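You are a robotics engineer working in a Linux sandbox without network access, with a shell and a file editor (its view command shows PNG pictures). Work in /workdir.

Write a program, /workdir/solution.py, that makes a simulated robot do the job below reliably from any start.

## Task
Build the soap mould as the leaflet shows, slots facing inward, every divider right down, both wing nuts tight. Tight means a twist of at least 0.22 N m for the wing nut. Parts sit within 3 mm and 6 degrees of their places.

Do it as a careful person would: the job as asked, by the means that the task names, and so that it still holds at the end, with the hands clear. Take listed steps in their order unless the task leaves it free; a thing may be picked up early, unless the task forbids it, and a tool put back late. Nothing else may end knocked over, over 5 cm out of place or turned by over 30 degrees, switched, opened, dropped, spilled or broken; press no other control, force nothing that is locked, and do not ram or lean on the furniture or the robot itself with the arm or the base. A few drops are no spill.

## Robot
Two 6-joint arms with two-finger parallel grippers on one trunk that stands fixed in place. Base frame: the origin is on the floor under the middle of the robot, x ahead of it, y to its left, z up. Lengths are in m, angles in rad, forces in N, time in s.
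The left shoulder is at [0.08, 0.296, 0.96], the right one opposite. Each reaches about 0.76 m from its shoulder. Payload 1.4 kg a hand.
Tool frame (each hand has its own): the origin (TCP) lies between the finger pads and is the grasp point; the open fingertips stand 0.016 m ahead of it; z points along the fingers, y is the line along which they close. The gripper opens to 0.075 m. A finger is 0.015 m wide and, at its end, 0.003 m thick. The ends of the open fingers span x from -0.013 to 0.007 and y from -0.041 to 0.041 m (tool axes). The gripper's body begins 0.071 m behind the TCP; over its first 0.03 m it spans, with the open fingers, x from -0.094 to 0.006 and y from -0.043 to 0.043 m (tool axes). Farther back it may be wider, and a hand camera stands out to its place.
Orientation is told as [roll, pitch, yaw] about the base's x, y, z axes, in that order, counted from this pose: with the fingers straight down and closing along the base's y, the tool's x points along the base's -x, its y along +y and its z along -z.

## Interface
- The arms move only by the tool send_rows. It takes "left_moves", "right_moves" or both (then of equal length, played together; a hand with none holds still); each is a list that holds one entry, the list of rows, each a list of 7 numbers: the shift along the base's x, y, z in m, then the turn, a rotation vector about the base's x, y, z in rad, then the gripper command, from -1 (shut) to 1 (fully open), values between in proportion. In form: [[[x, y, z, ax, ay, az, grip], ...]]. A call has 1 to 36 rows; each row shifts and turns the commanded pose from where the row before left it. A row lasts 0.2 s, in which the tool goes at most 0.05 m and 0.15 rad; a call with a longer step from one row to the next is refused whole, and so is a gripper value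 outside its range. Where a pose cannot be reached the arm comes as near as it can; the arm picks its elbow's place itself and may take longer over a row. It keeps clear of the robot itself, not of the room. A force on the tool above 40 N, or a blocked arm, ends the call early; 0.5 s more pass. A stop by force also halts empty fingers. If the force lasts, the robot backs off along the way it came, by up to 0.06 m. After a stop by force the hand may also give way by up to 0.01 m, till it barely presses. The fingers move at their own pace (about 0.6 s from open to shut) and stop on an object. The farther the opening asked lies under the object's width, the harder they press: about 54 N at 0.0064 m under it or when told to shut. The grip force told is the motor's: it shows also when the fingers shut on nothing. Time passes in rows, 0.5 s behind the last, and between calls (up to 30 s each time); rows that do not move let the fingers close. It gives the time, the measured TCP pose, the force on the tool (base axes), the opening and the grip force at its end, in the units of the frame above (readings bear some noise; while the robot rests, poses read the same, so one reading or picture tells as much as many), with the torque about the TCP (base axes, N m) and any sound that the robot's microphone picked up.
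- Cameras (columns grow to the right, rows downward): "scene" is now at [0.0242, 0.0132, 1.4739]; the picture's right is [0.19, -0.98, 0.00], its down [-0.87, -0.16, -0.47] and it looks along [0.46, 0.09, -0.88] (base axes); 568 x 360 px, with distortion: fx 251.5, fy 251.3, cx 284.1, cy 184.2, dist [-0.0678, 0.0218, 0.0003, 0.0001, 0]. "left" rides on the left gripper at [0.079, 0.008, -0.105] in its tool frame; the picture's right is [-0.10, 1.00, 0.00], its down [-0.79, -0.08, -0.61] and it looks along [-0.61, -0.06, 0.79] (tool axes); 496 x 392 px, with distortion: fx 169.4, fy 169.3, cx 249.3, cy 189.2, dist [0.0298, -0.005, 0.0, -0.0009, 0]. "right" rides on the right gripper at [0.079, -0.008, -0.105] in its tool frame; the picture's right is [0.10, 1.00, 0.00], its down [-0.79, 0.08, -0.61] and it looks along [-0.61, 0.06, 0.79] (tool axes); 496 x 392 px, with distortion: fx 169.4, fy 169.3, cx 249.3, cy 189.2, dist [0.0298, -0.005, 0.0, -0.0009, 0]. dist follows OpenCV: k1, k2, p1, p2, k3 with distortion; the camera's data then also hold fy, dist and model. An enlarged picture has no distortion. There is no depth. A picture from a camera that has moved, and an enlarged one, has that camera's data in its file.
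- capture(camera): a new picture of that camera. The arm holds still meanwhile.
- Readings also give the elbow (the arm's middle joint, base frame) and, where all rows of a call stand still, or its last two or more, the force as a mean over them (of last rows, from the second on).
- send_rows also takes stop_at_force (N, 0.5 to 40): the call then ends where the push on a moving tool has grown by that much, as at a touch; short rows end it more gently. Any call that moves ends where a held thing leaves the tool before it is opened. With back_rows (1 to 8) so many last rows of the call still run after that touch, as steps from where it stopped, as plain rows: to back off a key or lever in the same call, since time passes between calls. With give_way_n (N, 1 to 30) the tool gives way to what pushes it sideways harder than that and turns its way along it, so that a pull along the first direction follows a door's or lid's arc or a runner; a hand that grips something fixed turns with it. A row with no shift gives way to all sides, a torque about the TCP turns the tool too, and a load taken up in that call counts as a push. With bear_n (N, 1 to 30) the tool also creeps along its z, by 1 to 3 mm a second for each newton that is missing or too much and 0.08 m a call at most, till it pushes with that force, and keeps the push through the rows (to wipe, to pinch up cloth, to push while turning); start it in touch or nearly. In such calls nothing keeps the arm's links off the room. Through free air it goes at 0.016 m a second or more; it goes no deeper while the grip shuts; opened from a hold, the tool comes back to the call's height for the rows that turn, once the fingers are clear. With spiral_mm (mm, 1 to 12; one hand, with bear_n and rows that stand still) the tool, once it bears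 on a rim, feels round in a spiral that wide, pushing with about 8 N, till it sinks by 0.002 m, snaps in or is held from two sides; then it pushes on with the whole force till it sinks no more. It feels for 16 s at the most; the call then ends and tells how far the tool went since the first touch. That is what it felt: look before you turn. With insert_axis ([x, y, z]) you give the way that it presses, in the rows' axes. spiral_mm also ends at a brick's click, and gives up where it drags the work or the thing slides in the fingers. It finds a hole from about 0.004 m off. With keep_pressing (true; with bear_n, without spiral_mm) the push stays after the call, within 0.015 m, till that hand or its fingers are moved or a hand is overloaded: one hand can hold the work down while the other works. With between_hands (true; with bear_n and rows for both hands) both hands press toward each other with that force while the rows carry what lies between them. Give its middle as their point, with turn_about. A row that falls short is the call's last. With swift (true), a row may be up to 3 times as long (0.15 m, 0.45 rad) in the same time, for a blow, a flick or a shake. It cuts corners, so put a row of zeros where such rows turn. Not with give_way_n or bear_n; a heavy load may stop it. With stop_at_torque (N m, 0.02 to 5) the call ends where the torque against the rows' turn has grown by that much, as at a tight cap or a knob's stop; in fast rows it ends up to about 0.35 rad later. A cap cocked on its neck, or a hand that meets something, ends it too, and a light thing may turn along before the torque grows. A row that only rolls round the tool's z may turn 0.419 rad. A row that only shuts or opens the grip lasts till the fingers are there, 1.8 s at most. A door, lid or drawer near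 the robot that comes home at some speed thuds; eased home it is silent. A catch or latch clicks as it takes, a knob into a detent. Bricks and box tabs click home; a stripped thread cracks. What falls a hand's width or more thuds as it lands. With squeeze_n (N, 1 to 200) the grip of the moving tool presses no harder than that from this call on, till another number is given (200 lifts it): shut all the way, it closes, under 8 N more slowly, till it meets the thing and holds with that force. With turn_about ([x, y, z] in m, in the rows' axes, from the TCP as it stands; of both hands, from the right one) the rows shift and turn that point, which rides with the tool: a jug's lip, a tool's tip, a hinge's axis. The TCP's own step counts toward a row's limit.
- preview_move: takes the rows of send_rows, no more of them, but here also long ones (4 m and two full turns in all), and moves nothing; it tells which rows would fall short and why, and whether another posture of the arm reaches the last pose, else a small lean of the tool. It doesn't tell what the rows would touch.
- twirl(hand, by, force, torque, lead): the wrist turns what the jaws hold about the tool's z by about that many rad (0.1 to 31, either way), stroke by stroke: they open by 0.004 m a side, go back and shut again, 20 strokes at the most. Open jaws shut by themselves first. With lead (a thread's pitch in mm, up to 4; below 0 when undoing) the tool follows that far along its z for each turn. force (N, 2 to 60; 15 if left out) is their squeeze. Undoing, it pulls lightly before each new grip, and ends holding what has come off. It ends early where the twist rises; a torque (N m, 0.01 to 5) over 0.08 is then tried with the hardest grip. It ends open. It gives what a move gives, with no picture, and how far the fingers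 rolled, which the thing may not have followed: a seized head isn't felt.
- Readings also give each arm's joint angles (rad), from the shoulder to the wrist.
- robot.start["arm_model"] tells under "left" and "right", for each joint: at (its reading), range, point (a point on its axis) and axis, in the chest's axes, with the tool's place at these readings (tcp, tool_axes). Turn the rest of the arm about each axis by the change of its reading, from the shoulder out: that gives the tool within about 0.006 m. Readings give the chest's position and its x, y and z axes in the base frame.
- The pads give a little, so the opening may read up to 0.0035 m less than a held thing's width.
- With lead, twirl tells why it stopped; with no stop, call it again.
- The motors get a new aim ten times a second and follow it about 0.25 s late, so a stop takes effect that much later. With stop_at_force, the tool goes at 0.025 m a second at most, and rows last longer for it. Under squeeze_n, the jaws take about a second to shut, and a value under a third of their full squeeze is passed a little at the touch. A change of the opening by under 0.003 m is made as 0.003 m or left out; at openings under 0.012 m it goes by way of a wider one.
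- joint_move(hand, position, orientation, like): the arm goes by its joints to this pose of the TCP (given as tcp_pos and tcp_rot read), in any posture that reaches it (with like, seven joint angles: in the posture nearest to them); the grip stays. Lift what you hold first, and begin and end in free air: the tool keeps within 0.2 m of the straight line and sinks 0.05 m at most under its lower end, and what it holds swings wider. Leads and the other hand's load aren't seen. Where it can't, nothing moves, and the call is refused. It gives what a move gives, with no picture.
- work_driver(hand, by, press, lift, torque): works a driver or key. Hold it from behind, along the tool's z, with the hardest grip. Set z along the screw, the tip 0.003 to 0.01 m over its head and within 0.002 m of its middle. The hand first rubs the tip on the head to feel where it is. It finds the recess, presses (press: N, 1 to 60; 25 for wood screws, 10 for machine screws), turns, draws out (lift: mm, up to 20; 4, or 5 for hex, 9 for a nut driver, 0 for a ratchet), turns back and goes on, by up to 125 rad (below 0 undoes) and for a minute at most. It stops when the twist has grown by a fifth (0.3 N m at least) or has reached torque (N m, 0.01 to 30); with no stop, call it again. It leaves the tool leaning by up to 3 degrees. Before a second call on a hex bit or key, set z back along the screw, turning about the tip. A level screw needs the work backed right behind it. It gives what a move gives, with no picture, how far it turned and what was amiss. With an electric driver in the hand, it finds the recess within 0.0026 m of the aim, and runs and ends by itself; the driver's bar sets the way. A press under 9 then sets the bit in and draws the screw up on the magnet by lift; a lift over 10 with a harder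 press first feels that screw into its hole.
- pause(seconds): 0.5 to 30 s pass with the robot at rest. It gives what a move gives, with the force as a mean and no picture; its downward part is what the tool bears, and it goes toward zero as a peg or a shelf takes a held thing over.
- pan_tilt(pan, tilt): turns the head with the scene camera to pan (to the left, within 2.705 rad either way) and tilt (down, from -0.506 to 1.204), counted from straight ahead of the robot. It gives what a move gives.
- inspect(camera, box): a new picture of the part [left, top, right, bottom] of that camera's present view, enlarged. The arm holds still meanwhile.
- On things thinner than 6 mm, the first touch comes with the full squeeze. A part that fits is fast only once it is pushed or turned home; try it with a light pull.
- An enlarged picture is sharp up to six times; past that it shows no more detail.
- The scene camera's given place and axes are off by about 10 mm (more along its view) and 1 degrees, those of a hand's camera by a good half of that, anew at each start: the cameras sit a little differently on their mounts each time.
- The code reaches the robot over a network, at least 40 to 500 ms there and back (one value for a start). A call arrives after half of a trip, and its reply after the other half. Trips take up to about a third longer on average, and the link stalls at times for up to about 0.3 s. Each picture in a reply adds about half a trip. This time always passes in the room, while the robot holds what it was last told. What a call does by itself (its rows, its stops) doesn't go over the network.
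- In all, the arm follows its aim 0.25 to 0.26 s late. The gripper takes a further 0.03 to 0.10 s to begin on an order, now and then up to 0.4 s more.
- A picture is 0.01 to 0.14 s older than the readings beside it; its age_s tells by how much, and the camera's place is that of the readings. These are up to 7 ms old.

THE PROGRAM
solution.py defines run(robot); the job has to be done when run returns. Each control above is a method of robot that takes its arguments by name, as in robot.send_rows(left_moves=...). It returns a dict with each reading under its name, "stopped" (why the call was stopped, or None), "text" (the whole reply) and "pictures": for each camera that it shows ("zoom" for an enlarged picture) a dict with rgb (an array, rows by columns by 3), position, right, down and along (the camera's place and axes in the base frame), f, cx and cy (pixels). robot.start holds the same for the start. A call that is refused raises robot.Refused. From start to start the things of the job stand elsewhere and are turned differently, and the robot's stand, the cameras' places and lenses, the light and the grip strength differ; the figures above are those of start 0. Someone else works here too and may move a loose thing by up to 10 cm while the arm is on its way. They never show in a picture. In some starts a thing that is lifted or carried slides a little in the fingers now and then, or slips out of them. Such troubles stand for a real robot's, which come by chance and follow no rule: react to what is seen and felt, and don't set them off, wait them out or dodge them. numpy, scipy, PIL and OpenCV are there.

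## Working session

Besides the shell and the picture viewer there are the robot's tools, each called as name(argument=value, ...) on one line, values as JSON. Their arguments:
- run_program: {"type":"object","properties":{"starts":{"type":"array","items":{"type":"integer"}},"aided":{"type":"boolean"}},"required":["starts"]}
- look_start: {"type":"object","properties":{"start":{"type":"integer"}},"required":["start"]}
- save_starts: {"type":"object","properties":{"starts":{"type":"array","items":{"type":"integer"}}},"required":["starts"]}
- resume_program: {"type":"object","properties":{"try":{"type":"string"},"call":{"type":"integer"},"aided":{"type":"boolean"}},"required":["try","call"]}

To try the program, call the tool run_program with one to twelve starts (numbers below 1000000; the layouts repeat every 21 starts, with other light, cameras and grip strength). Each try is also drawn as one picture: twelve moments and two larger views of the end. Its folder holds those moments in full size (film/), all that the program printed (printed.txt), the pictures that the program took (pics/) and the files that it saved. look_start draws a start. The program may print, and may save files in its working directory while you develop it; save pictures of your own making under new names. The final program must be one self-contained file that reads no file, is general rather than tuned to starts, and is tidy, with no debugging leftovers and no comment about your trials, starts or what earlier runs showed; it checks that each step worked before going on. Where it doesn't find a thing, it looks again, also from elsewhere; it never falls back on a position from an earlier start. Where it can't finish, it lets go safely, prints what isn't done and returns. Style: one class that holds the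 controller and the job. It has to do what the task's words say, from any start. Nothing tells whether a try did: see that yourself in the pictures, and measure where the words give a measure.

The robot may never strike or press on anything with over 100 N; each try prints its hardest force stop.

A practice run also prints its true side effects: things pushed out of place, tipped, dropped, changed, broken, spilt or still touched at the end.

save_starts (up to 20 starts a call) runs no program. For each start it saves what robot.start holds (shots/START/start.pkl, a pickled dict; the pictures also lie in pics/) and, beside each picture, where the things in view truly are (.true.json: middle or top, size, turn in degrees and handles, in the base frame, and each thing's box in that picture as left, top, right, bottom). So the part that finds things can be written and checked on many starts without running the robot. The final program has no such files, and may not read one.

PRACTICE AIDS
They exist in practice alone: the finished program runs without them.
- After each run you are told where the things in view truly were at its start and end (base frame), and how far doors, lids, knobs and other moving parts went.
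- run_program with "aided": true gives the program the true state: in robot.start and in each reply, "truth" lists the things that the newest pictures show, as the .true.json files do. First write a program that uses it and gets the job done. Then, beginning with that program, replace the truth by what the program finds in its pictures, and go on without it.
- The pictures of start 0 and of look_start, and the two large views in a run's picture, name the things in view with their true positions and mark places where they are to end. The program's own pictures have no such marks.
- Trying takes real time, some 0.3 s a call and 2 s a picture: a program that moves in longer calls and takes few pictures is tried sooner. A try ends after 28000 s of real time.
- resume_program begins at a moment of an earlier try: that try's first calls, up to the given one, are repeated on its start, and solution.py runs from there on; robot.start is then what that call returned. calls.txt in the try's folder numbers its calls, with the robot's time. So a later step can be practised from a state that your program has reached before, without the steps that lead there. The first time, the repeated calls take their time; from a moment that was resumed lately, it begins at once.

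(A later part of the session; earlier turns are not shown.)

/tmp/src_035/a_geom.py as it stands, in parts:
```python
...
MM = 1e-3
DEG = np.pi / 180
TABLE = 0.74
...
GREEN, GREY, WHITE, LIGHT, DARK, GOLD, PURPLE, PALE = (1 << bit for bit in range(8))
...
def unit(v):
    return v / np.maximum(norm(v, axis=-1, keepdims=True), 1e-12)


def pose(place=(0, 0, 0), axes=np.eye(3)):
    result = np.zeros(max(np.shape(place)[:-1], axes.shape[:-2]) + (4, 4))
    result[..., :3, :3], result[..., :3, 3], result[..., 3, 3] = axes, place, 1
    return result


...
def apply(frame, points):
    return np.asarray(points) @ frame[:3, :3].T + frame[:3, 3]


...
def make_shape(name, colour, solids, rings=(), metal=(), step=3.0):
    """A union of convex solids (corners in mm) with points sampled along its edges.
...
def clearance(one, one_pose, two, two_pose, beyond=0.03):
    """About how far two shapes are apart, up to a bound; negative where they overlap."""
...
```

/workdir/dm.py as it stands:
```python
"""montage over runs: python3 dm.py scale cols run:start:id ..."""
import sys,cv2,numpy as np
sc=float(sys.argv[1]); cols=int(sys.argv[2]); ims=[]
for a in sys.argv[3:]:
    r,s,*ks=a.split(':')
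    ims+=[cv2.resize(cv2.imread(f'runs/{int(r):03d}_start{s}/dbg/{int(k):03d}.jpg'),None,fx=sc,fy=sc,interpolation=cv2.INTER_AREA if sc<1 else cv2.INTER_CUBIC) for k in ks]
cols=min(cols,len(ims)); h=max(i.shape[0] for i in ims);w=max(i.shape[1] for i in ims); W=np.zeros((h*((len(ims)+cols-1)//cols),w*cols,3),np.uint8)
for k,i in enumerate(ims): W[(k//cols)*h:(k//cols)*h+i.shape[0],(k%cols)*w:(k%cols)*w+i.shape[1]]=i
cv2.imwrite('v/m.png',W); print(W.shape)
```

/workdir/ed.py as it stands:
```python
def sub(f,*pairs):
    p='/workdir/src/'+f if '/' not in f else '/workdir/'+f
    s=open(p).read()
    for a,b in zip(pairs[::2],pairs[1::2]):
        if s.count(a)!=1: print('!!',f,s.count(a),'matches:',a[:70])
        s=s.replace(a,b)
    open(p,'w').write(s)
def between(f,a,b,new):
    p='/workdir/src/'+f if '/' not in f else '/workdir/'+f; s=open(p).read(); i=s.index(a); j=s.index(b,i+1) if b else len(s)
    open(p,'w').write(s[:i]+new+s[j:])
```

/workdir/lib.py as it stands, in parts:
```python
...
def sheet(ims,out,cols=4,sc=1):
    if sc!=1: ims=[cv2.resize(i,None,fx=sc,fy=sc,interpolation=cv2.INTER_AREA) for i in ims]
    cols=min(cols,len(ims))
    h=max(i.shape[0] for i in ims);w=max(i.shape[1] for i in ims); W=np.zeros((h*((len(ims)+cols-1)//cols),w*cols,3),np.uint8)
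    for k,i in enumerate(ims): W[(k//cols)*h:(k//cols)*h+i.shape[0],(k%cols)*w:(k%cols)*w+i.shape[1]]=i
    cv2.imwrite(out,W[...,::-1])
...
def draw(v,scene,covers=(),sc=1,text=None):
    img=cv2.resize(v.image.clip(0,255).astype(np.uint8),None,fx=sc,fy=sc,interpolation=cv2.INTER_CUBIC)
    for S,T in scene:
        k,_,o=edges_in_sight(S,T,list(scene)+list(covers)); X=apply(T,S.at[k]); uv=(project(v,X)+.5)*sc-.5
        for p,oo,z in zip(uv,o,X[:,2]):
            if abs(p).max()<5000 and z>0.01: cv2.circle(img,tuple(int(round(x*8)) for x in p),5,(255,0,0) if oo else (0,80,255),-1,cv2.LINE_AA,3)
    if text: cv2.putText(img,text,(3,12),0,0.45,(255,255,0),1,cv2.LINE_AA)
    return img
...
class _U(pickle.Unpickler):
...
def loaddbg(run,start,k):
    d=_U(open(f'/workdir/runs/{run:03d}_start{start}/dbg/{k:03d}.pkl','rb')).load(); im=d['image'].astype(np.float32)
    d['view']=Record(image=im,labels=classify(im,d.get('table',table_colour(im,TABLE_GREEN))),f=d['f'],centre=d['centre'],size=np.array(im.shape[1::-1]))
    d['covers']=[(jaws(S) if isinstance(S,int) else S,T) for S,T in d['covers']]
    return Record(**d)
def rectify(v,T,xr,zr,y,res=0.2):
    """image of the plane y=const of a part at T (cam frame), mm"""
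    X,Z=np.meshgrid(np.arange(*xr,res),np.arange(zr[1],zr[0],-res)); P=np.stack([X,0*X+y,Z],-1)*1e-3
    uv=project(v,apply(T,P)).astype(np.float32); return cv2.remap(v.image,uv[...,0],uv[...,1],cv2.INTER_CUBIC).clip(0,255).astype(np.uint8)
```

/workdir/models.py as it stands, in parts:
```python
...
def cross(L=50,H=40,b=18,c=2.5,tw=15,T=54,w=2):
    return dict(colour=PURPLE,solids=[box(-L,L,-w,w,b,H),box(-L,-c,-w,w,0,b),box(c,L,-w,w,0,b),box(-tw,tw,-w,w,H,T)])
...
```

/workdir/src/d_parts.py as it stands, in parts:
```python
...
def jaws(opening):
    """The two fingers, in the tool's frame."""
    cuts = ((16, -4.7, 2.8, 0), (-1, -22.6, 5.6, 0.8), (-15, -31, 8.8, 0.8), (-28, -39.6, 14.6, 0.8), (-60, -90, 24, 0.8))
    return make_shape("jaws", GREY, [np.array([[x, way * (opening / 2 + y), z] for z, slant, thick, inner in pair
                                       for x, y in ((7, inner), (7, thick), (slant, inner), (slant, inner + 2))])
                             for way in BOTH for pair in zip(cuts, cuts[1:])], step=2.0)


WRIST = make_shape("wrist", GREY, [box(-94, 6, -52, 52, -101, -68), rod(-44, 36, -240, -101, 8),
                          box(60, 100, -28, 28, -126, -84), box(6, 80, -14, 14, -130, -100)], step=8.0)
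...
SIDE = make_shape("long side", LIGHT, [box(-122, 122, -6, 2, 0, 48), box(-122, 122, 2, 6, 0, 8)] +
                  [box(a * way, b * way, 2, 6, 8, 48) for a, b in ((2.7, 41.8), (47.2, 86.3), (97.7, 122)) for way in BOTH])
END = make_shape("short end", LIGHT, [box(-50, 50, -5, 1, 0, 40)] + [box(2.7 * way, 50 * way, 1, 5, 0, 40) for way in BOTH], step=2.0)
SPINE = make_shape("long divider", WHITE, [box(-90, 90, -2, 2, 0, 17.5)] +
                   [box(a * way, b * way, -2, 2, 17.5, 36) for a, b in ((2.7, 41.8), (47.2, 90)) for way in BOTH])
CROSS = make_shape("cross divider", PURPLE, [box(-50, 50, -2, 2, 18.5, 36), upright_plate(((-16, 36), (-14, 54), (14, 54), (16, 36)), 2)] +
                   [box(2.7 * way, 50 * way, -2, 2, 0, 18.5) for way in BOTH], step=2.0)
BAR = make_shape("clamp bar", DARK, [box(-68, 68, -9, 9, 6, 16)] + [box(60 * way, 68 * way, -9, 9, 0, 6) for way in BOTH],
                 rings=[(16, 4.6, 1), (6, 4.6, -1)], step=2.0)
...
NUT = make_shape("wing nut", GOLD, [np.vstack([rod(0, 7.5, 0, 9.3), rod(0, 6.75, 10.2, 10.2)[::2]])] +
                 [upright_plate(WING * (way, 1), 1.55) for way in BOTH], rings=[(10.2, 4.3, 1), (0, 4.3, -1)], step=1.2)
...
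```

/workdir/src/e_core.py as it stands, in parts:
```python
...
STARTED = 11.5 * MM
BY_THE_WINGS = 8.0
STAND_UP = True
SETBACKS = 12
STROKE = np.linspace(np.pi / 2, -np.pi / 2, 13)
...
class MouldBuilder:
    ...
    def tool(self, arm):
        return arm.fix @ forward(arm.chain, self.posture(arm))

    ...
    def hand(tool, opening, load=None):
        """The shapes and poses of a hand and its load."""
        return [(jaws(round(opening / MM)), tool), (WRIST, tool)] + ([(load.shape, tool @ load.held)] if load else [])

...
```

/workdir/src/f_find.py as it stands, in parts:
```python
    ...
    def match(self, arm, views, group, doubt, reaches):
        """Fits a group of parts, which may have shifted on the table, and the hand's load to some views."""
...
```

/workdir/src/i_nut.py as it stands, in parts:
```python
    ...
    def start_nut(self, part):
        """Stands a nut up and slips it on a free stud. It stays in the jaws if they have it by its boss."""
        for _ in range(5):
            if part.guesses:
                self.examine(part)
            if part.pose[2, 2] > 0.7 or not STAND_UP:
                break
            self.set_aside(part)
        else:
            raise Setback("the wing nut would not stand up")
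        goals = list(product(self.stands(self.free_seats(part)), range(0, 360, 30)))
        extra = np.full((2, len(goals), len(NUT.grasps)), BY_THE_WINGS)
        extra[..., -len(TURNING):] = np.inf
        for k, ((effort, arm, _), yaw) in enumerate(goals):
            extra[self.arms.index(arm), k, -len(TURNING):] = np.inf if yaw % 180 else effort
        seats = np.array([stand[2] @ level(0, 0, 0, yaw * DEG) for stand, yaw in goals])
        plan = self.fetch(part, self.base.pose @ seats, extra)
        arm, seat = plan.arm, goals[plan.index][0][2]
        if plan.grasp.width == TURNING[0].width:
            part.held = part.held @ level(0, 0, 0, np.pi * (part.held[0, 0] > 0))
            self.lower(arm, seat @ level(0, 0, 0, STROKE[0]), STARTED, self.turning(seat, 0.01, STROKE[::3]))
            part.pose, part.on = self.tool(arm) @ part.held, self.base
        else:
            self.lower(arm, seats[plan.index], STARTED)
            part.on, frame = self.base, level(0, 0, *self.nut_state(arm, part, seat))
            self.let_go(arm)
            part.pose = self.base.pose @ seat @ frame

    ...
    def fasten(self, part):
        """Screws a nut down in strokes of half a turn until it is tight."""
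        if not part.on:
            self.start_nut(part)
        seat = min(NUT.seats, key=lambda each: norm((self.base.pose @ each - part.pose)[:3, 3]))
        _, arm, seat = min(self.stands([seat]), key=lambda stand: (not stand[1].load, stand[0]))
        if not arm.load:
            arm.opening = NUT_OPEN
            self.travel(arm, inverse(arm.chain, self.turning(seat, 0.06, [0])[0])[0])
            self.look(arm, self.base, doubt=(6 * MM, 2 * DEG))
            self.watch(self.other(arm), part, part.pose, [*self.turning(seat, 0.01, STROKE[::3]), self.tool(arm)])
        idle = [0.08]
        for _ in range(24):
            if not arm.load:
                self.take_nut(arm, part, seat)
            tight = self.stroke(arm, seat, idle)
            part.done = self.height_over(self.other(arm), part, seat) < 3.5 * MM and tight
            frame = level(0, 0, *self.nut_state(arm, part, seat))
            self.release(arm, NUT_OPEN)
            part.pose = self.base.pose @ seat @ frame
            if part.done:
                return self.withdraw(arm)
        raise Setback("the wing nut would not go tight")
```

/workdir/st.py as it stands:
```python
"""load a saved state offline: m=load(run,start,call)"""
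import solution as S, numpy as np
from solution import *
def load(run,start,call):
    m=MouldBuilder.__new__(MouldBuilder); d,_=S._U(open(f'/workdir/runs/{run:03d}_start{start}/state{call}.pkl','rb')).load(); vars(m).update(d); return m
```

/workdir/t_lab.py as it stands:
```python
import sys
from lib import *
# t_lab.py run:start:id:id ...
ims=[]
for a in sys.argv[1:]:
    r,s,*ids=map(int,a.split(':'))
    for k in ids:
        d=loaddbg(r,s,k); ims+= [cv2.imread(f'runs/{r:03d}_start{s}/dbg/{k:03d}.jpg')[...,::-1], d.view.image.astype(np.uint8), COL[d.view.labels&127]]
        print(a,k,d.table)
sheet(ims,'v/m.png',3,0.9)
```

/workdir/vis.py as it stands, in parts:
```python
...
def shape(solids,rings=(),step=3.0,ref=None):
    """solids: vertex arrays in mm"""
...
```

resume_program(try="037_start8", call=916, aided=true)

```text
start 8: the program ran to its end; ended at 1978 s after 189 calls; force stops 0; side effects: none; picture: runs/038_start8/film.png
truly, at the start (base frame, m): mould base middle [0.466, 0.127, 0.784], turned 90.0 degrees; long mould side middle [0.327, 0.284, 0.764], turned -106.0 degrees; short mould end middle [0.657, 0.478, 0.76], turned -177.0 degrees; clamp bar middle [0.303, 0.009, 0.748], turned 176.0 degrees; long mould side middle [0.41, 0.407, 0.764], turned 86.0 degrees; short mould end middle [0.512, 0.337, 0.76], turned -178.0 degrees; clamp bar middle [0.649, 0.369, 0.748], turned -16.0 degrees; long divider middle [0.604, -0.189, 0.764], turned -123.0 degrees; cross divider middle [0.518, -0.134, 0.773], turned -123.0 degrees; cross divider middle [0.546, -0.152, 0.773], turned -123.0 degrees; cross divider middle [0.575, -0.171, 0.773], turned -123.0 degrees; wing nut middle [0.398, -0.089, 0.747], turned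 40.0 degrees; wing nut middle [0.42, -0.218, 0.747], turned 72.0 degrees
truly, at the end (base frame, m): mould base middle [0.369, 0.009, 0.784], turned 81.0 degrees; long mould side middle [0.421, 0.001, 0.778], turned 81.0 degrees; short mould end middle [0.355, -0.082, 0.782], turned -9.0 degrees; clamp bar middle [0.35, -0.1, 0.804], turned 81.0 degrees; long mould side middle [0.316, 0.017, 0.778], turned -99.0 degrees; short mould end middle [0.384, 0.1, 0.782], turned 171.0 degrees; clamp bar middle [0.386, 0.117, 0.804], turned 81.0 degrees; long divider middle [0.369, 0.009, 0.78], turned -99.0 degrees; cross divider middle [0.362, -0.035, 0.789], turned 171.0 degrees; cross divider middle [0.369, 0.009, 0.789], turned 171.0 degrees; cross divider middle [0.377, 0.053, 0.789], turned 171.0 degrees; wing nut middle [0.351, -0.1, 0.822], turned -125.0 degrees; wing nut middle [0.387, 0.117, 0.822], turned -42.0 degrees
5 0.96/55 0.95/125 0.93/138 0.31/16 0.69/68 shift [-0.5  0.6 -0.2] fix [-0.8  0.2  0.1] held [-0.3  0.8 -0.  -0.4 -0.   0.4]
  twist -11 0.26 friction 0.08 lag 2.1
#37 look l BASE z1.8 0.73/291 1.00/72 0.94/101 0.97/118 0.90/106 0.97/92 0.93/140 0.96/212 0.67/162 0.96/40 0.95/124 0.95/139 0.31/16 0.33/67 shift [ 0.3 -0.3 -0.2] fix [-0.3 -0.1 -0. ] held [ 0.4 -0.9  0.   0.2 -0.  -0.3]
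  twist -19 0.237 friction 0.08 lag 2.2
  twist -27 0.397 friction 0.08 lag 2.7
#38 look l BASE z1.8 0.60/240 1.00/13 0.63/86 0.09/55 0.89/68 0.93/63 0.96/183 1.00/137 0.98/189 0.92/27 0.50/73 0.95/114 0.21/11 0.22/38 shift [ 0.8 -0.2 -0.5] fix [ 0.1 -0.   0.1] held [ 0.2 -0.2  0.   0.  -0.   0.1]
#39 side r NUT z5.2 0.29/33 1.00/37 0.81/126 0.73/100 0.00/18 0.95/81 1.00/79 0.00/0 0.88/217 1.00/121 0.00/0 0.00/0 0.05/14 shift [0. 0. 0.] fix [0. 0. 0.]
   change [-0.4 -0.2 -2.1  0.1 -0.  -0. ]
  at [ -1.3   1.1   2.5   0.2   0.2 -31.1] [3.  0.1 0.7]
== saved wing nut call 1103 t 1969.6
The mould is built.
```

```bash
cd /workdir && grep -v '^$' runs/038_start8/printed.txt | cut -c1-220 | head -60
```

```text
== saved stock call 916 t 1559.1
plan wing nut [10.13 12.71] right slop (0, 0) tip [-0.   -4.33 26.3 ] tilt [-15, -15] to [380.14 118.05 812.  ] 30
#1 look r NUT z5.9 0.54/91 shift [-2.1  0.1 -0.1] fix [-1.5  0.   0.1]
#2 look r NUT z6.0 0.55/115 shift [-0.3  1.4  0.2] fix [-1.2 -0.2  0.1]
  approach miss [-1.2  0.4  3.9 -0.1 -0.1  0.1] [-0.5 -0.4 -0.9]
  width 0.0369 0.037
#3 load r NUT z6.0 0.49/108 shift [0. 0. 0.] fix [0. 0. 0.] held [-0.   0.   0.1  0.7 -0.4  0.3]
#4 load r NUT z6.0 0.87/153 shift [0. 0. 0.] fix [0. 0. 0.] held [-0.3  0.3 -0.5  1.5  1.4 -0.5]
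#5 look r BASE z1.8 0.98/218 1.00/11 0.89/94 0.69/57 0.83/68 0.98/93 0.92/174 0.93/115 0.92/173 0.81/70 0.77/67 0.89/104 0.76/138 shift [-2.9  2.5  0.3] fix [-1.   0.  -0.1] held [-0.2  0.1  0.   0.   0.   0.1]
  watch [180 180 182 169 150 148 147 146 149 145 120 123 121] [0.28 0.47 1.02]
#6 side l NUT z3.7 0.38/354 1.00/23 1.00/109 0.88/116 0.97/108 0.91/133 1.00/166 0.97/196 0.91/249 0.00/0 0.40/86 0.82/132 0.84/129 shift [0. 0. 0.] fix [0. 0. 0.]
   change [-0.7  0.1 -1.5 -0.2 -1.1 -0. ]
#7 look r BASE z5.9 0.00/59 0.00/0 0.93/26 0.00/0 0.00/0 1.00/22 0.00/0 0.00/0 0.00/189 0.62/97 0.00/0 0.00/0 0.66/265 shift [1.  0.6 0.2] fix [ 0.  -0.2  0.1] held [ 1.1 -0.5  0.2  0.1 -0.   0.4]
  from [-0.4  0.1 17.5  0.  -0.1 -0. ]
#8 side l NUT z4.6 0.52/251 1.00/26 0.75/76 1.00/71 1.00/35 1.00/70 0.97/132 0.00/0 0.89/241 0.00/0 0.00/0 0.00/0 0.89/136 shift [0. 0. 0.] fix [0. 0. 0.]
   change [-0.5  0.1 -0.6 -0.  -1.1 -0. ]
  at [ 0.1 -0.   8.2  0.  -1.5  0.2] [-3.9 -4.3  0.3]
#9 side l NUT z4.6 0.52/263 1.00/30 0.88/74 1.00/72 1.00/35 1.00/73 0.97/141 0.00/0 0.91/243 0.00/0 0.00/0 0.00/0 0.85/141 shift [0. 0. 0.] fix [0. 0. 0.]
   change [ 0.3  0.   0.  -0.  -1.1 -0. ]
  at [ 0.3  0.3  8.3  0.  -1.6  0.3] [-3.9 -4.5  1.2]
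#10 look l BASE z2.2 0.96/358 0.97/95 0.90/124 0.97/154 0.87/138 1.00/155 0.94/151 0.96/187 0.97/193 0.97/95 1.00/139 0.82/136 0.85/167 shift [ 1.3 -1.5 -0.4] fix [-0.8 -0.  -0. ]
  watch [176 210 210 206 206 206 188 188 170 156 172 166 166 169 169] [ 0.43 -0.24  1.02]
#11 look l NUT z4.6 0.00/15 1.00/24 0.00/0 0.00/0 0.00/0 1.00/24 0.00/0 0.00/0 0.96/120 0.89/108 0.00/0 0.00/0 0.49/92 shift [ 0.7 -0.5 -0. ] fix [0.9 0.  0.1]
  nut 8.52 60 width 0.0137
#12 side r NUT z5.0 0.37/65 1.00/32 0.65/115 0.39/89 0.50/23 0.91/83 1.00/78 0.00/0 0.91/231 1.00/121 0.00/0 0.00/0 0.34/16 shift [0. 0. 0.] fix [0. 0. 0.]
   change [-0.5  0.1  0.8  0.   0.   0. ]
  at [  1.3  -2.    8.6   0.6   0.2 -89.6] [ 2.  -2.3  2.4]
#13 look l NUT z4.6 0.00/15 1.00/11 0.00/0 0.00/0 0.00/0 1.00/21 0.00/1 0.00/0 0.98/149 0.90/103 0.00/0 0.00/0 0.50/97 shift [ 0.7 -0.4 -0.1] fix [ 0.7 -0.1 -0.1]
  nut 8.59 92 width 0.0137
#14 side r NUT z5.0 0.36/64 1.00/31 0.66/116 0.42/91 0.00/19 0.95/83 0.97/72 0.00/0 0.87/221 1.00/121 0.00/0 0.00/0 0.08/7 shift [0. 0. 0.] fix [0. 0. 0.]
   change [-0.4  0.1  0.2 -0.  -0.5  0. ]
  at [ -0.6  -0.7   8.8   0.3   1.2 -88.8] [-1.3 -0.7  0.7]
#15 look l NUT z4.5 0.00/15 1.00/10 0.00/0 0.00/0 0.00/0 1.00/23 0.00/0 0.00/0 1.00/151 0.97/97 0.00/0 0.00/0 0.55/109 shift [-1.5 -0.9 -0.2] fix [ 0.2 -0.1  0. ]
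  nut 8.66 92 width 0.0137
#16 side r NUT z5.0 0.42/53 1.00/33 0.69/119 0.48/90 1.00/22 0.91/83 1.00/79 0.00/0 0.90/224 1.00/120 0.00/0 0.00/0 0.33/20 shift [0. 0. 0.] fix [0. 0. 0.]
   change [-0.4  0.1 -2.3 -0.  -0.9  0. ]
  at [  0.3   0.6   6.3  -0.1   0.6 -89.3] [-2.6  2.   2.4]
#17 look l NUT z4.5 0.00/15 1.00/11 0.00/0 0.00/0 0.00/0 1.00/21 0.00/0 0.00/0 1.00/146 0.85/103 0.00/0 0.00/0 0.43/104 shift [1.2 0.5 0.3] fix [-0.8  0.  -0. ]
  nut 6.69 92 width 0.0137
#18 side r NUT z5.1 0.46/54 1.00/32 0.67/117 0.45/88 1.00/20 0.95/84 1.00/77 0.00/0 0.90/220 1.00/122 0.00/0 0.00/0 0.23/11 shift [0. 0. 0.] fix [0. 0. 0.]
   change [ 0.3 -0.  -0.6 -0.   0.1 -0. ]
  at [  0.4  -0.8   6.9   0.8   1.  -89.5] [ 4.  -4.3  0.8]
#19 look l NUT z4.5 0.00/15 1.00/10 0.00/0 0.00/0 0.00/0 1.00/24 0.00/0 0.00/0 1.00/144 0.88/102 0.00/0 0.00/0 0.55/120 shift [-0.2  0.3 -0.1] fix [ 0.4 -0.1  0. ]
  nut 6.9 91 width 0.0137
#20 side r NUT z5.1 0.58/16 1.00/32 0.66/114 0.52/94 0.00/19 0.91/83 1.00/78 0.00/0 0.92/225 1.00/121 0.00/0 0.00/0 0.17/10 shift [0. 0. 0.] fix [0. 0. 0.]
   change [-1.   0.3 -2.3 -0.1  0.   0. ]
  at [  1.   -0.4   7.    0.6   1.  -89.2] [ 0.7 -1.5  2.6]
#21 look l NUT z4.5 0.00/15 1.00/11 0.00/0 0.00/0 0.00/0 1.00/22 0.00/0 0.00/0 1.00/147 0.90/105 0.00/0 0.00/0 0.54/116 shift [ 0.5 -0.1  0. ] fix [-0.   0.1  0.1]
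  nut 6.89 92 width 0.0137
#22 side r NUT z5.1 0.78/20 1.00/31 0.66/113 0.49/92 1.00/22 0.91/84 0.97/76 0.00/0 0.94/227 1.00/121 0.00/0 0.00/0 0.23/13 shift [0. 0. 0.] fix [0. 0. 0.]
   change [-0.9  0.2 -2.2 -0.1 -0.4  0. ]
  at [  0.5  -0.4   7.3   0.4   0.7 -89.4] [ 0.4 -0.8  1.7]
#23 look l NUT z4.6 0.00/17 1.00/10 0.00/0 0.00/0 0.00/0 1.00/20 0.00/1 0.00/0 1.00/144 0.93/100 0.00/0 0.00/0 0.54/107 shift [-0.7 -0.6 -0. ] fix [-0.2 -0.1 -0. ]
  nut 7.21 92 width 0.0137
#24 side r NUT z5.0 0.83/29 1.00/31 0.65/113 0.42/90 0.50/24 0.95/85 1.00/80 0.00/0 0.95/227 1.00/121 0.00/0 0.00/0 0.35/24 shift [0. 0. 0.] fix [0. 0. 0.]
   change [-0.5  0.2 -4.8 -0.1 -1.3  0. ]
  at [  0.3   1.8   3.   -0.7  -0.1 -88.8] [ 0.1 -0.7  0.3]
#25 look l NUT z4.6 0.00/28 1.00/12 0.00/0 0.00/0 0.00/0 1.00/21 0.00/2 0.00/0 0.97/137 0.83/108 0.00/0 0.00/0 0.39/86 shift [0.8 0.6 0.1] fix [-0.2  0.1 -0. ]
  nut 3.51 93 width 0.0137
#26 side r NUT z5.2 0.38/39 1.00/32 0.64/111 0.43/89 1.00/21 0.91/82 1.00/80 0.00/0 0.92/220 1.00/121 0.00/0 0.00/0 0.08/4 shift [0. 0. 0.] fix [0. 0. 0.]
```

```bash
cd /workdir && grep -n -B34 "Setback: the long side would not" runs/037_start3/printed.txt | cut -c1-170; grep -n -B7 "Setback: the jaws did not get" runs/037_start5/printed.txt | cut -c1-170
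```

```text
121-  from [ 0.   0.3  6.2  0.1  0.2 -0. ]
122-#50 side r SIDE z2.3 0.89/271 0.89/305 shift [0. 0. 0.] fix [0. 0. 0.]
123-   change [-0.6  1.8 -0.1 -0.6 -0.2 -0.3]
124-  at [ 0.   1.9  3.1 -0.9 -0.9 -0.4] [0.5 0.9 3.6]
125-#51 look l BASE z6.0 0.89/427 0.53/216 shift [-0.5 -0.5  0.1] fix [-0.3  0.1 -0. ] held [ 0.8 -1.8 -0.1  0.6  0.2  0.3]
126-  from [ 0.2  0.1  6.1 -0.1  0.1 -0.1]
127-#52 side r SIDE z2.3 0.91/270 0.87/301 shift [0. 0. 0.] fix [0. 0. 0.]
128-   change [-0.2  1.6  1.3 -0.7 -0.7 -0.5]
129-  at [ 0.3  1.8  3.3 -0.8 -0.9 -0.2] [ 0.8 -2.   4.4]
130-#53 look l BASE z6.0 0.83/411 0.51/160 shift [-0.2 -0.   0.2] fix [ 0.   0.  -0.1] held [ 0.3 -1.5 -0.1  0.7  0.1  0.5]
131-  from [ 0.5 -0.4  6.4 -0.1 -0.1 -0.1]
132-#54 side r SIDE z2.3 0.89/266 0.89/309 shift [0. 0. 0.] fix [0. 0. 0.]
133-   change [-0.2  1.7  0.4 -0.7 -0.7 -0.5]
134-  at [ 0.   1.2  3.  -0.9 -0.9 -0.3] [0.6 1.6 2.3]
135-#55 look l BASE z6.0 0.89/426 0.51/160 shift [-0.8 -0.5  0.2] fix [ 0.  0. -0.] held [ 0.6 -1.6 -0.   0.7  0.2  0.5]
136-  from [ 0.3 -0.2  6.2  0.  -0.1  0.1]
137-#56 side r SIDE z2.3 0.88/287 0.87/297 shift [0. 0. 0.] fix [0. 0. 0.]
138-   change [-0.4  1.6  0.3 -0.6 -0.8 -0.4]
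139-  at [-0.3  1.   2.6 -0.8 -0.8 -0.4] [ 1.4 -0.7  4.9]
140-#57 look l BASE z6.0 0.91/415 0.64/235 shift [-0.5  0.1  0.2] fix [ 0.1  0.  -0.1] held [ 1.  -1.7 -0.1  0.6  0.2  0.4]
141-  from [ 0.1 -0.   5.7  0.   0.1 -0.1]
142-#58 side r SIDE z2.3 0.91/276 0.88/299 shift [0. 0. 0.] fix [0. 0. 0.]
143-   change [-0.3  1.5  1.  -0.6 -0.7 -0.3]
144-  at [ 0.1  1.2  3.  -1.  -0.9 -0.3] [-0.3  1.6  4.9]
145-#59 look l BASE z6.0 0.91/426 0.60/179 shift [-0.7 -0.1  0.1] fix [-0.2 -0.   0.1] held [ 0.5 -1.3 -0.1  0.6  0.1  0.4]
146-  from [ 0.4 -0.2  6.6 -0.1 -0.1  0.1]
147-#60 side r SIDE z2.3 0.87/272 0.88/303 shift [0. 0. 0.] fix [0. 0. 0.]
148-   change [ 0.1  1.5  1.5 -0.7 -1.  -0.5]
149-  at [ 0.2  1.3  3.5 -1.  -1.  -0.3] [0.9 0.9 3.1]
150-#61 look l BASE z6.0 0.91/444 0.59/176 shift [-1.   0.1  0.4] fix [ 0.8 -0.1  0. ] held [ 0.5 -1.5 -0.1  0.7  0.2  0.5]
151-  from [ 0.5 -0.1  6.8 -0.1 -0.1 -0. ]
152-#62 side r SIDE z2.3 0.91/278 0.86/301 shift [0. 0. 0.] fix [0. 0. 0.]
153-   change [ 0.6  1.3  0.6 -0.7 -0.9 -0.4]
154-  at [ 0.1  1.6  3.7 -0.7 -1.  -0.3] [ 0.1 -0.1  2.3]
155:Setback: the long side would not go in.
412-  scores [ 53.  46. -27. -39.]
413-#174 choose r NUT z6.0 0.67/116 shift [ 0.1 -0.  -0.1] fix [-0. -0.  0.]
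414-plan wing nut [ inf 6.05] right slop (0, 0) tip [ 0.   10.08  5.72] tilt [-29, -35] to [ 300.   -309.65  747.57] 180
415-#175 look r NUT z5.9 0.67/100 shift [-0.5 -0.   0.1] fix [-0.2 -0.   0. ]
416-#176 look r NUT z6.0 0.89/121 shift [ 0.1  0.  -0.1] fix [-0.1 -0.  -0. ]
417-  LAG call 633 right [ 6. -2. 31.] q [-3. 56. 13. 59.  2. -1.] None []
418-  approach miss [  9.   -0.7 -12.9   1.1   1.2   0.6] [ 2.8  1.4 16.9]
419:Setback: the jaws did not get round the wing nut.
--
432-#179 choose r NUT z4.0 0.72/119 shift [ 4.5 -3.9  6.7] fix [-0.1  0.   0. ]
433-  scores [ 52.  44. -34. -43.]
434-#180 choose r NUT z5.9 0.70/119 shift [0.1 0.  0.1] fix [-0.  0.  0.]
435-plan wing nut [ inf 6.28] right slop (0, 0) tip [ 0.   10.08  5.72] tilt [-29, -35] to [ 355.18 -488.36  747.57] 150
436-#181 look r NUT z6.0 0.72/100 shift [-1.4 -0.3 -0. ] fix [-0.2 -0.   0. ]
437-#182 look r NUT z6.0 0.89/116 shift [0.6 0.5 0. ] fix [-0.1 -0.   0. ]
438-  approach miss [ 8.4 -0.9 -9.7  0.8  1.3  0.5] [-1.2  1.6 13.5]
439:Setback: the jaws did not get round the wing nut.
```

```bash
cd /workdir && export OMP_NUM_THREADS=1 && sed -n 400,411p runs/037_start5/printed.txt | cut -c1-200; python3 dm.py 0.7 4 37:5:173:175:176:182 37:3:51:53:52:114; ls runs/037_start5/film | head -20; sed -n 628,636p runs/037_start5/calls.txt
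```

```text
== saved trouble call 590 t 1064.7
located base [0.34] [353.41 -53.83 740.  ] 92
located divider block [0.55] [ 468. -408.  740.] -103
located wing nut [0.62 0.38 0.51] [ 263.39 -312.22  747.57] -103
located wing nut [0.37 0.31 0.29] [ 346.42 -358.81  747.57] 83
  scores [928.]
#171 choose r BASE z1.6 1.00/140 0.98/135 0.88/162 0.92/164 0.88/102 1.00/137 0.94/221 0.98/183 0.98/158 0.96/128 0.84/138 shift [-2.2 -3.6 -1. ] fix [-1.5  0.2 -0. ]
  scores [940.]
#172 choose r BASE z1.8 1.00/140 0.99/136 0.87/161 0.93/166 0.83/97 1.00/137 0.92/219 1.00/191 0.98/159 1.00/128 0.86/138 shift [-0.1  0.1  0. ] fix [-0.2  0.   0.1]
== saved stock call 623 t 1110.8
  scores [ 56.  51.  49.  43.  -9. -12. -12. -15.]
#173 choose r NUT z4.1 0.81/129 shift [ 2.   2.7 11.4] fix [-0.1  0.   0. ]
(544, 1388, 3)
00_0s.png
01_48s.png
02_88s.png
03_148s.png
04_216s.png
05_333s.png
06_467s.png
07_677s.png
08_796s.png
09_986s.png
10_1156s.png
11_1368s.png
628 1122.3 s inspect
629 1124.9 s send_rows
630 1125.2 s inspect
631 1127.8 s send_rows
632 1129.8 s send_rows
633 1132.2 s send_rows
634 1133.3 s send_rows
635 1134.9 s send_rows
636 1137.3 s send_rows
```

View /workdir/v/m.png

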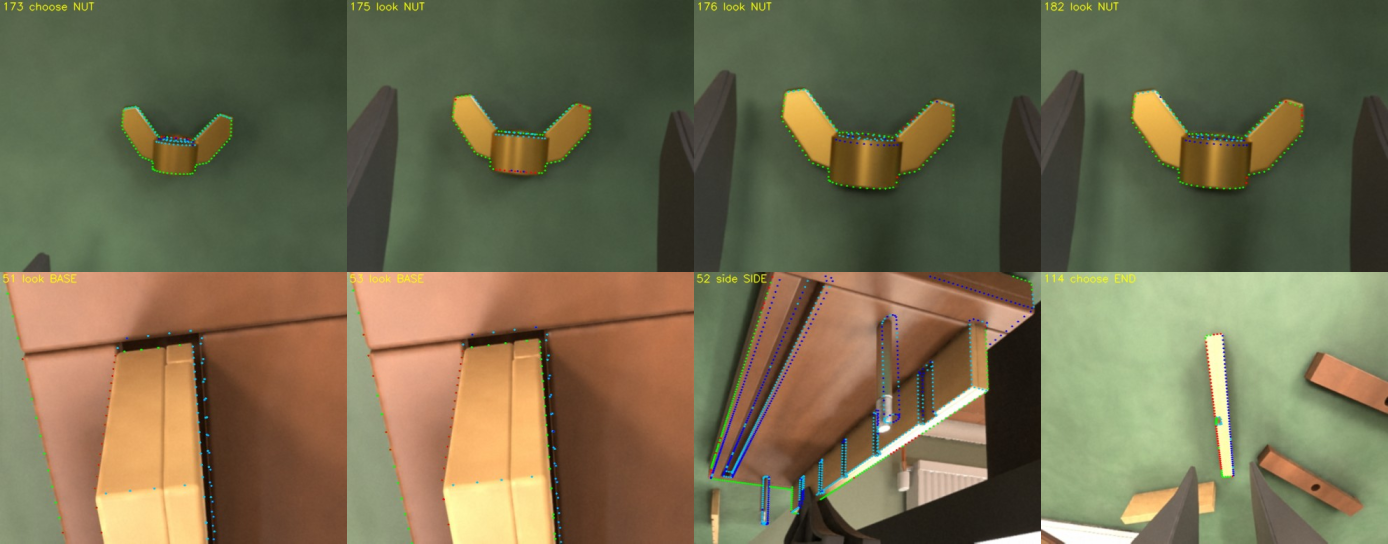

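```bash
cd /workdir && export OMP_NUM_THREADS=1 && python3 - <<'E'
from st import *
for call in (633,676):
    m=load(37,5,call); arm=m.arms[1]; T=m.tool(arm)
    print(T.round(3))
    for p in m.parts:
        if not p.on: print(p.shape.name,p.pose[:3,3].round(4),(apply(inv(T)@p.pose,p.shape.middle)*1e3).round(), [round(clearance(s,f,p.shape,p.pose,.1)*1e3,1) for s,f in m.hand(T,arm.width)])
    print([ (apply(f,s.corners)[:,2].min()-TABLE).round(4) for s,f in m.hand(T,arm.width)], arm.width)
E
ls runs/037_start5/pics | sed -n '/^06[23]/p' | head
```

```text
[[-0.77  0.03 -0.64  0.26]
 [ 0.03  1.    0.01 -0.31]
 [ 0.64 -0.02 -0.77  0.78]
 [ 0.    0.    0.    1.  ]]
leaflet [ 0.75 -0.19  0.74] [-309.  131. -393.] [100.0, 100.0]
base [ 0.35 -0.06  0.74] [-53. 253. -65.] [np.float64(64.9), np.float64(63.6)]
divider block [ 0.47 -0.41  0.74] [-179.  -93. -112.] [np.float64(21.1), np.float64(28.8)]
wing nut [ 0.27 -0.31  0.75] [-12.   1.  23.] [np.float64(7.8), np.float64(57.9)]
wing nut [ 0.35 -0.36  0.75] [-91. -48. -41.] [np.float64(14.0), np.float64(17.4)]
[np.float64(0.0189), np.float64(0.0254)] 0.0533
[[-0.78  0.04 -0.62  0.26]
 [ 0.03  1.    0.02 -0.31]
 [ 0.62 -0.01 -0.78  0.77]
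 [ 0.    0.    0.    1.  ]]
leaflet [ 0.75 -0.19  0.74] [-319.  136. -386.] [100.0, 100.0]
base [ 0.35 -0.06  0.74] [-54. 254. -63.] [np.float64(65.0), np.float64(63.4)]
divider block [ 0.47 -0.41  0.74] [-185.  -91. -115.] [np.float64(20.5), np.float64(32.3)]
wing nut [ 0.27 -0.31  0.75] [-11.   1.  20.] [np.float64(6.9), np.float64(57.4)]
wing nut [ 0.35 -0.36  0.75] [-92. -39. -42.] [np.float64(10.4), np.float64(14.2)]
[np.float64(0.0158), np.float64(0.026)] 0.0538
063_zoom.json
063_zoom.png
```

View /workdir/runs/037_start5/film/10_1156s.png

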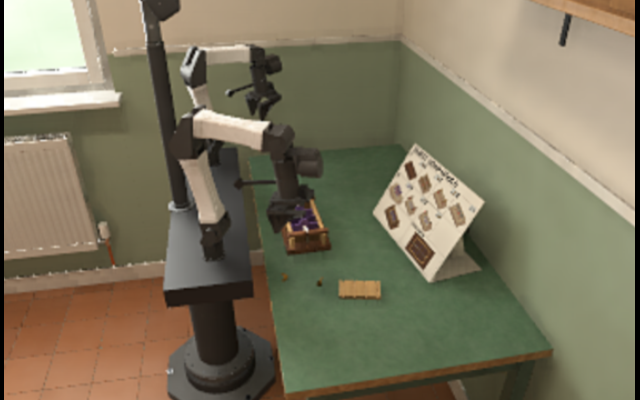

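```bash
cd /workdir && export OMP_NUM_THREADS=1 && python3 - <<'E'
from st import *
for call in (633,676):
    m=load(37,5,call); arm=m.arms[1]; T=m.tool(arm)
    print(arm.force,arm.torque,(arm.aim-arm.angles)/DEG,arm.angles/DEG,arm.offsets/DEG,arm.sag/DEG); print(arm.chain.limits.T/DEG)
    F=arm.force; print('lever',np.cross(F,arm.torque)/(F@F), [ (p.pose[:3,3]-T[:3,3]).round(3) for p in m.parts if p.shape is NUT])
E
```

```text
[ 2.8  1.4 16.9] [-0.58 -1.81  0.17] [-0.59  3.89  1.56 -6.18  1.57 -1.64] [-2.36 52.22 11.43 65.54  0.02  0.66] [ 0.57 -0.47  0.43  0.86 -0.78 -0.15] [-0.25  1.83  0.66 -2.    0.65 -0.75]
[[-147.43  -88.47  -87.57  -87.14  -88.78 -118.15]
 [  64.57  117.53   85.43   88.86   87.22  117.85]]
lever [ 0.1  -0.03 -0.01] [array([ 0.  ,  0.  , -0.03]), array([ 0.09, -0.05, -0.03])]
[-1.2  1.6 13.5] [-0.5  -1.41  0.04] [-0.35  3.36  0.89 -5.59  1.25 -1.42] [-2.78 50.98 13.55 63.06  0.44  0.21] [ 0.57 -0.47  0.43  0.86 -0.78 -0.15] [-0.2   1.58  0.38 -2.    0.55 -0.76]
[[-147.43  -88.47  -87.57  -87.14  -88.78 -118.15]
 [  64.57  117.53   85.43   88.86   87.22  117.85]]
lever [ 0.1  -0.04  0.01] [array([ 0.01,  0.  , -0.02]), array([ 0.09, -0.05, -0.02])]
```

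```bash
cd /workdir && export OMP_NUM_THREADS=1 && cat > t4.py <<'E'
from lib import *
import re
c=[]
for f in sorted(glob.glob('runs/037_start*/printed.txt')):
    run,st=map(int,re.findall(r'\d+',f))
    for b in open(f).read().split('\n'):
        if re.match(r'#\d+ side . (SIDE|SPINE|END|CROSS|BAR) z[12]',b):
            k=int(b.split()[0][1:]); 
            import lib
            d=lib._U(open(f'/workdir/runs/{run:03d}_start{st}/dbg/{k:03d}.pkl','rb')).load()
            T=d['covers'][0][1]; p=apply(T,np.array([-.09,0,-.06])); uv=d['f']*p[:2]/p[2]+d['centre']
            if (uv>20).all() and uv[0]<476 and uv[1]<372: c.append((abs(unit(p)@T[:3,1]),run,st,k))
c.sort(reverse=True); print(c[:20])
ims=[];seen=set()
for q,run,st,k in c:
    if (st,round(q,1)) in seen: continue
    seen.add((st,round(q,1)))
    d=loaddbg(run,st,k); v=d.view; v.image=255*(v.image/255)**.5
    ims.append(draw(v,[(d.covers[0][0],d.covers[0][1]),(WRIST,d.covers[0][1])],sc=1.4,text=f'{st} {k} {q:.2f}'))
    if len(ims)==4: break
sheet(ims,'v/m.png',2)
E
python3 t4.py
```

```text
[(np.float64(0.9797325621542241), 37, 6, 183), (np.float64(0.9737988909566226), 37, 6, 186), (np.float64(0.9736511331485947), 37, 6, 184), (np.float64(0.9663190328815484), 37, 6, 189), (np.float64(0.9652625635118928), 37, 6, 188), (np.float64(0.9497328718421898), 37, 5, 158), (np.float64(0.9492585919394058), 37, 5, 143), (np.float64(0.9455317520384156), 37, 5, 165), (np.float64(0.9452058330215376), 37, 8, 158), (np.float64(0.9424598903272884), 37, 8, 162), (np.float64(0.9366095446580326), 37, 5, 144), (np.float64(0.9316855104412862), 37, 6, 138), (np.float64(0.9295845719599387), 37, 7, 142), (np.float64(0.9264052189852016), 37, 6, 128), (np.float64(0.9258058126450489), 37, 5, 160), (np.float64(0.9250593582191623), 37,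 7, 153), (np.float64(0.9239900525666012), 37, 8, 160), (np.float64(0.9236984851116383), 37, 6, 172), (np.float64(0.921621099841941), 37, 5, 161), (np.float64(0.9196955284948667), 37, 7, 44)]
```

View /workdir/v/m.png

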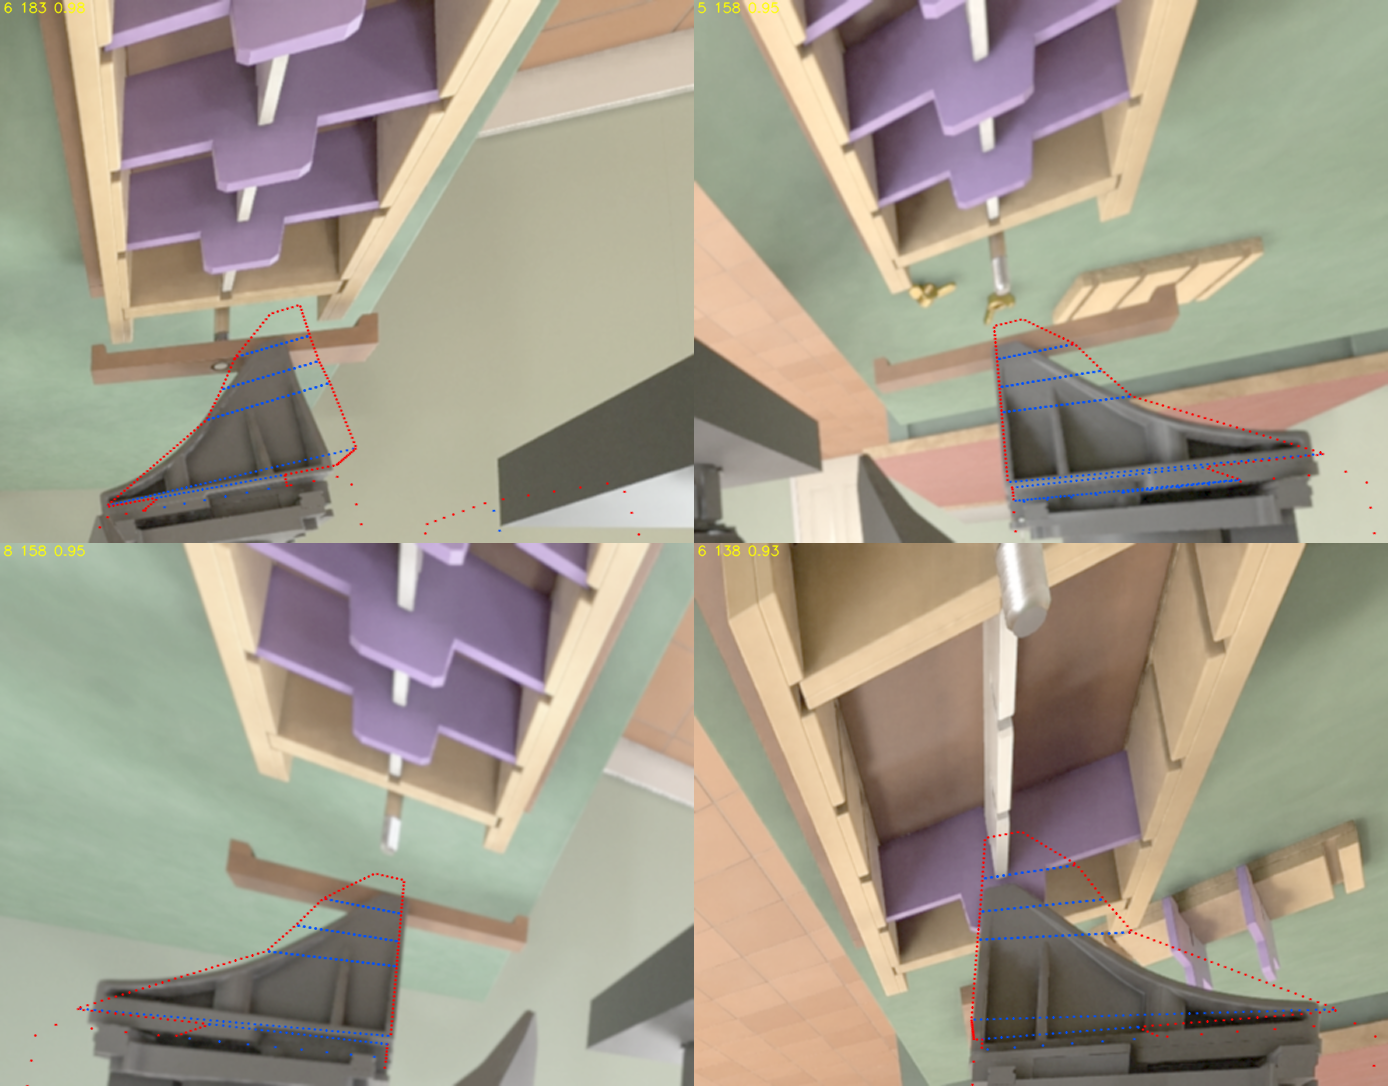

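```bash
cd /workdir && export OMP_NUM_THREADS=1 && cat > t4.py <<'E'
from lib import *
ims=[]
for st,k,sh in ((8,158,(1,0,-11)),(5,158,(0,0,-11)),(6,138,(0,0,-17))):
    d=loaddbg(37,st,k); v=d.view; v.image=255*(v.image/255)**.4
    T=d.covers[0][1]@pose(np.array(sh)*1e-3); w=d.covers[0][0].low[1]; half=-w*1e3-24
    way=np.sign(inv(T)[1,3])
    im=rectify(v,T,(-110,20),(-100,30),way*(half+8),0.25)
    for z in range(-100,31,10): cv2.line(im,(0,int((30-z)*4)),(520,int((30-z)*4)),(255,255,0) if z==0 else (90,90,200),1); cv2.putText(im,str(z),(0,int((30-z)*4)),0,.4,(255,255,0))
    for x in range(-110,21,10): cv2.line(im,(int((x+110)*4),0),(int((x+110)*4),520),(255,255,0) if x==0 else (90,90,200),1)
    ims.append(im); print(half,inv(T)[:3,3])
sheet(ims,'v/m.png',3,0.9)
E
python3 t4.py
```

```text
37.5 [ 0.   -0.29 -0.09]
37.5 [ 0.    0.29 -0.08]
37.5 [-0.01  0.3  -0.12]
```

View /workdir/v/m.png

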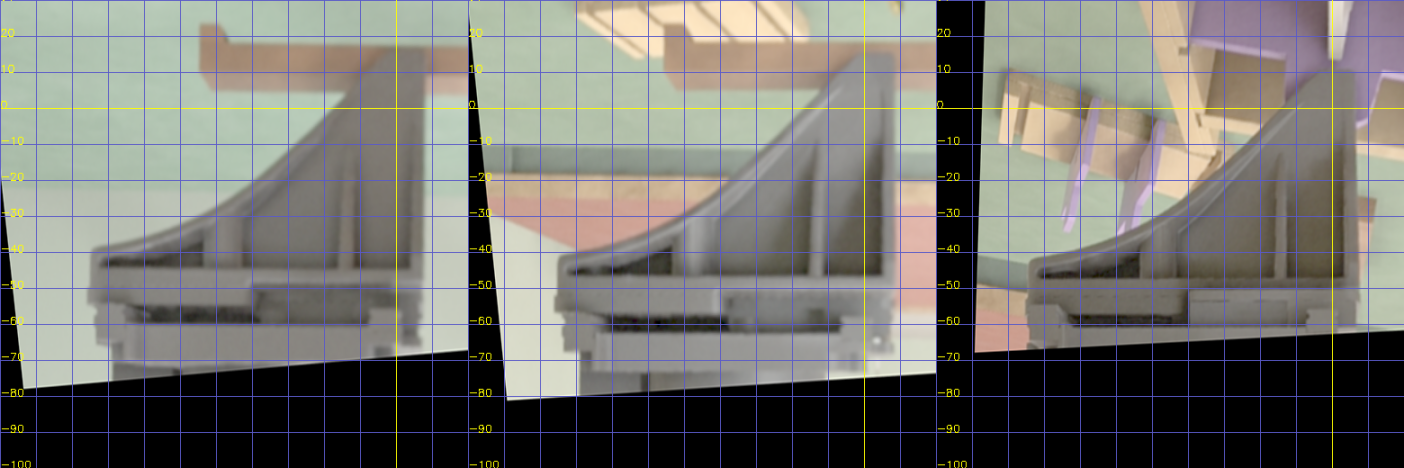

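```bash
cd /workdir && export OMP_NUM_THREADS=1 && cat > p1.py <<'E'
from ed import *
between('src/d_parts.py','    cuts = ((16','WRIST = ','''    cuts = ((16, -4.7, 2.8, 0, 2), (-1, -22.6, 5.6, 0.8, 2.8), (-15, -31, 8.8, 0.8, 2.8), (-28, -39.6, 14.6, 0.8, 2.8),
            (-46, -95, 20, 0.8, 16), (-68, -95, 24, 0.8, 20))
    solids = [np.array([[x, way * (opening / 2 + y), z] for z, far, thick, inner, thin in pair
                        for x, y in ((7, inner), (7, thick), (far, inner), (far, thin))])
              for way in BOTH for pair in zip(cuts, cuts[1:])]
    return make_shape("jaws", GREY, solids, step=2.0)


''')
sub('src/i_nut.py','< 3.5 * MM and tight','< 4.5 * MM and tight',' or not STAND_UP','')
sub('src/e_core.py','BY_THE_WINGS = 8.0\nSTAND_UP = True\n','BY_THE_WINGS = 5.0\n')
E
python3 p1.py; sed -n 112,120p runs/037_start3/printed.txt | cut -c1-160; python3 t_lab.py 37:3:49:51:114; ls runs/037_start3/pics/*zoom.png | wc -l
```

```text
#46 side r SIDE z2.3 0.73/283 0.86/319 shift [0. 0. 0.] fix [0. 0. 0.]
   change [-1.7  1.9  4.  -0.6 -0.7 -0.3]
  at [-0.4  2.   4.  -0.7 -1.1 -0.4] [-0.2 -0.6 -0.9]
#47 look l BASE z6.0 0.82/424 0.51/233 shift [-0.9 -1.2 -0.1] fix [-0.3 -0.   0.1] held [ 0.9 -1.8  0.   0.   0.1  0.3]
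  from [-0.6 -0.2  8.4 -0.  -0.1  0. ]
#48 side r SIDE z2.3 0.83/271 0.86/301 shift [0. 0. 0.] fix [0. 0. 0.]
   change [-1.   1.9  2.5 -0.6 -0.7 -0.3]
  at [-0.1  2.1  3.2 -0.7 -0.9 -0.4] [-1.7  1.6  0.3]
#49 look l BASE z6.0 0.89/442 0.58/214 shift [-0.3 -0.2  0.1] fix [0.2 0.  0. ] held [ 0.7 -1.8 -0.1  0.5  0.1  0.3]
37:3:49:51:114 49 [148.46 158.42 127.82]
37:3:49:51:114 51 [138.63 147.86 119.33]
37:3:49:51:114 114 [159.78 182.14 135.41]
143
```

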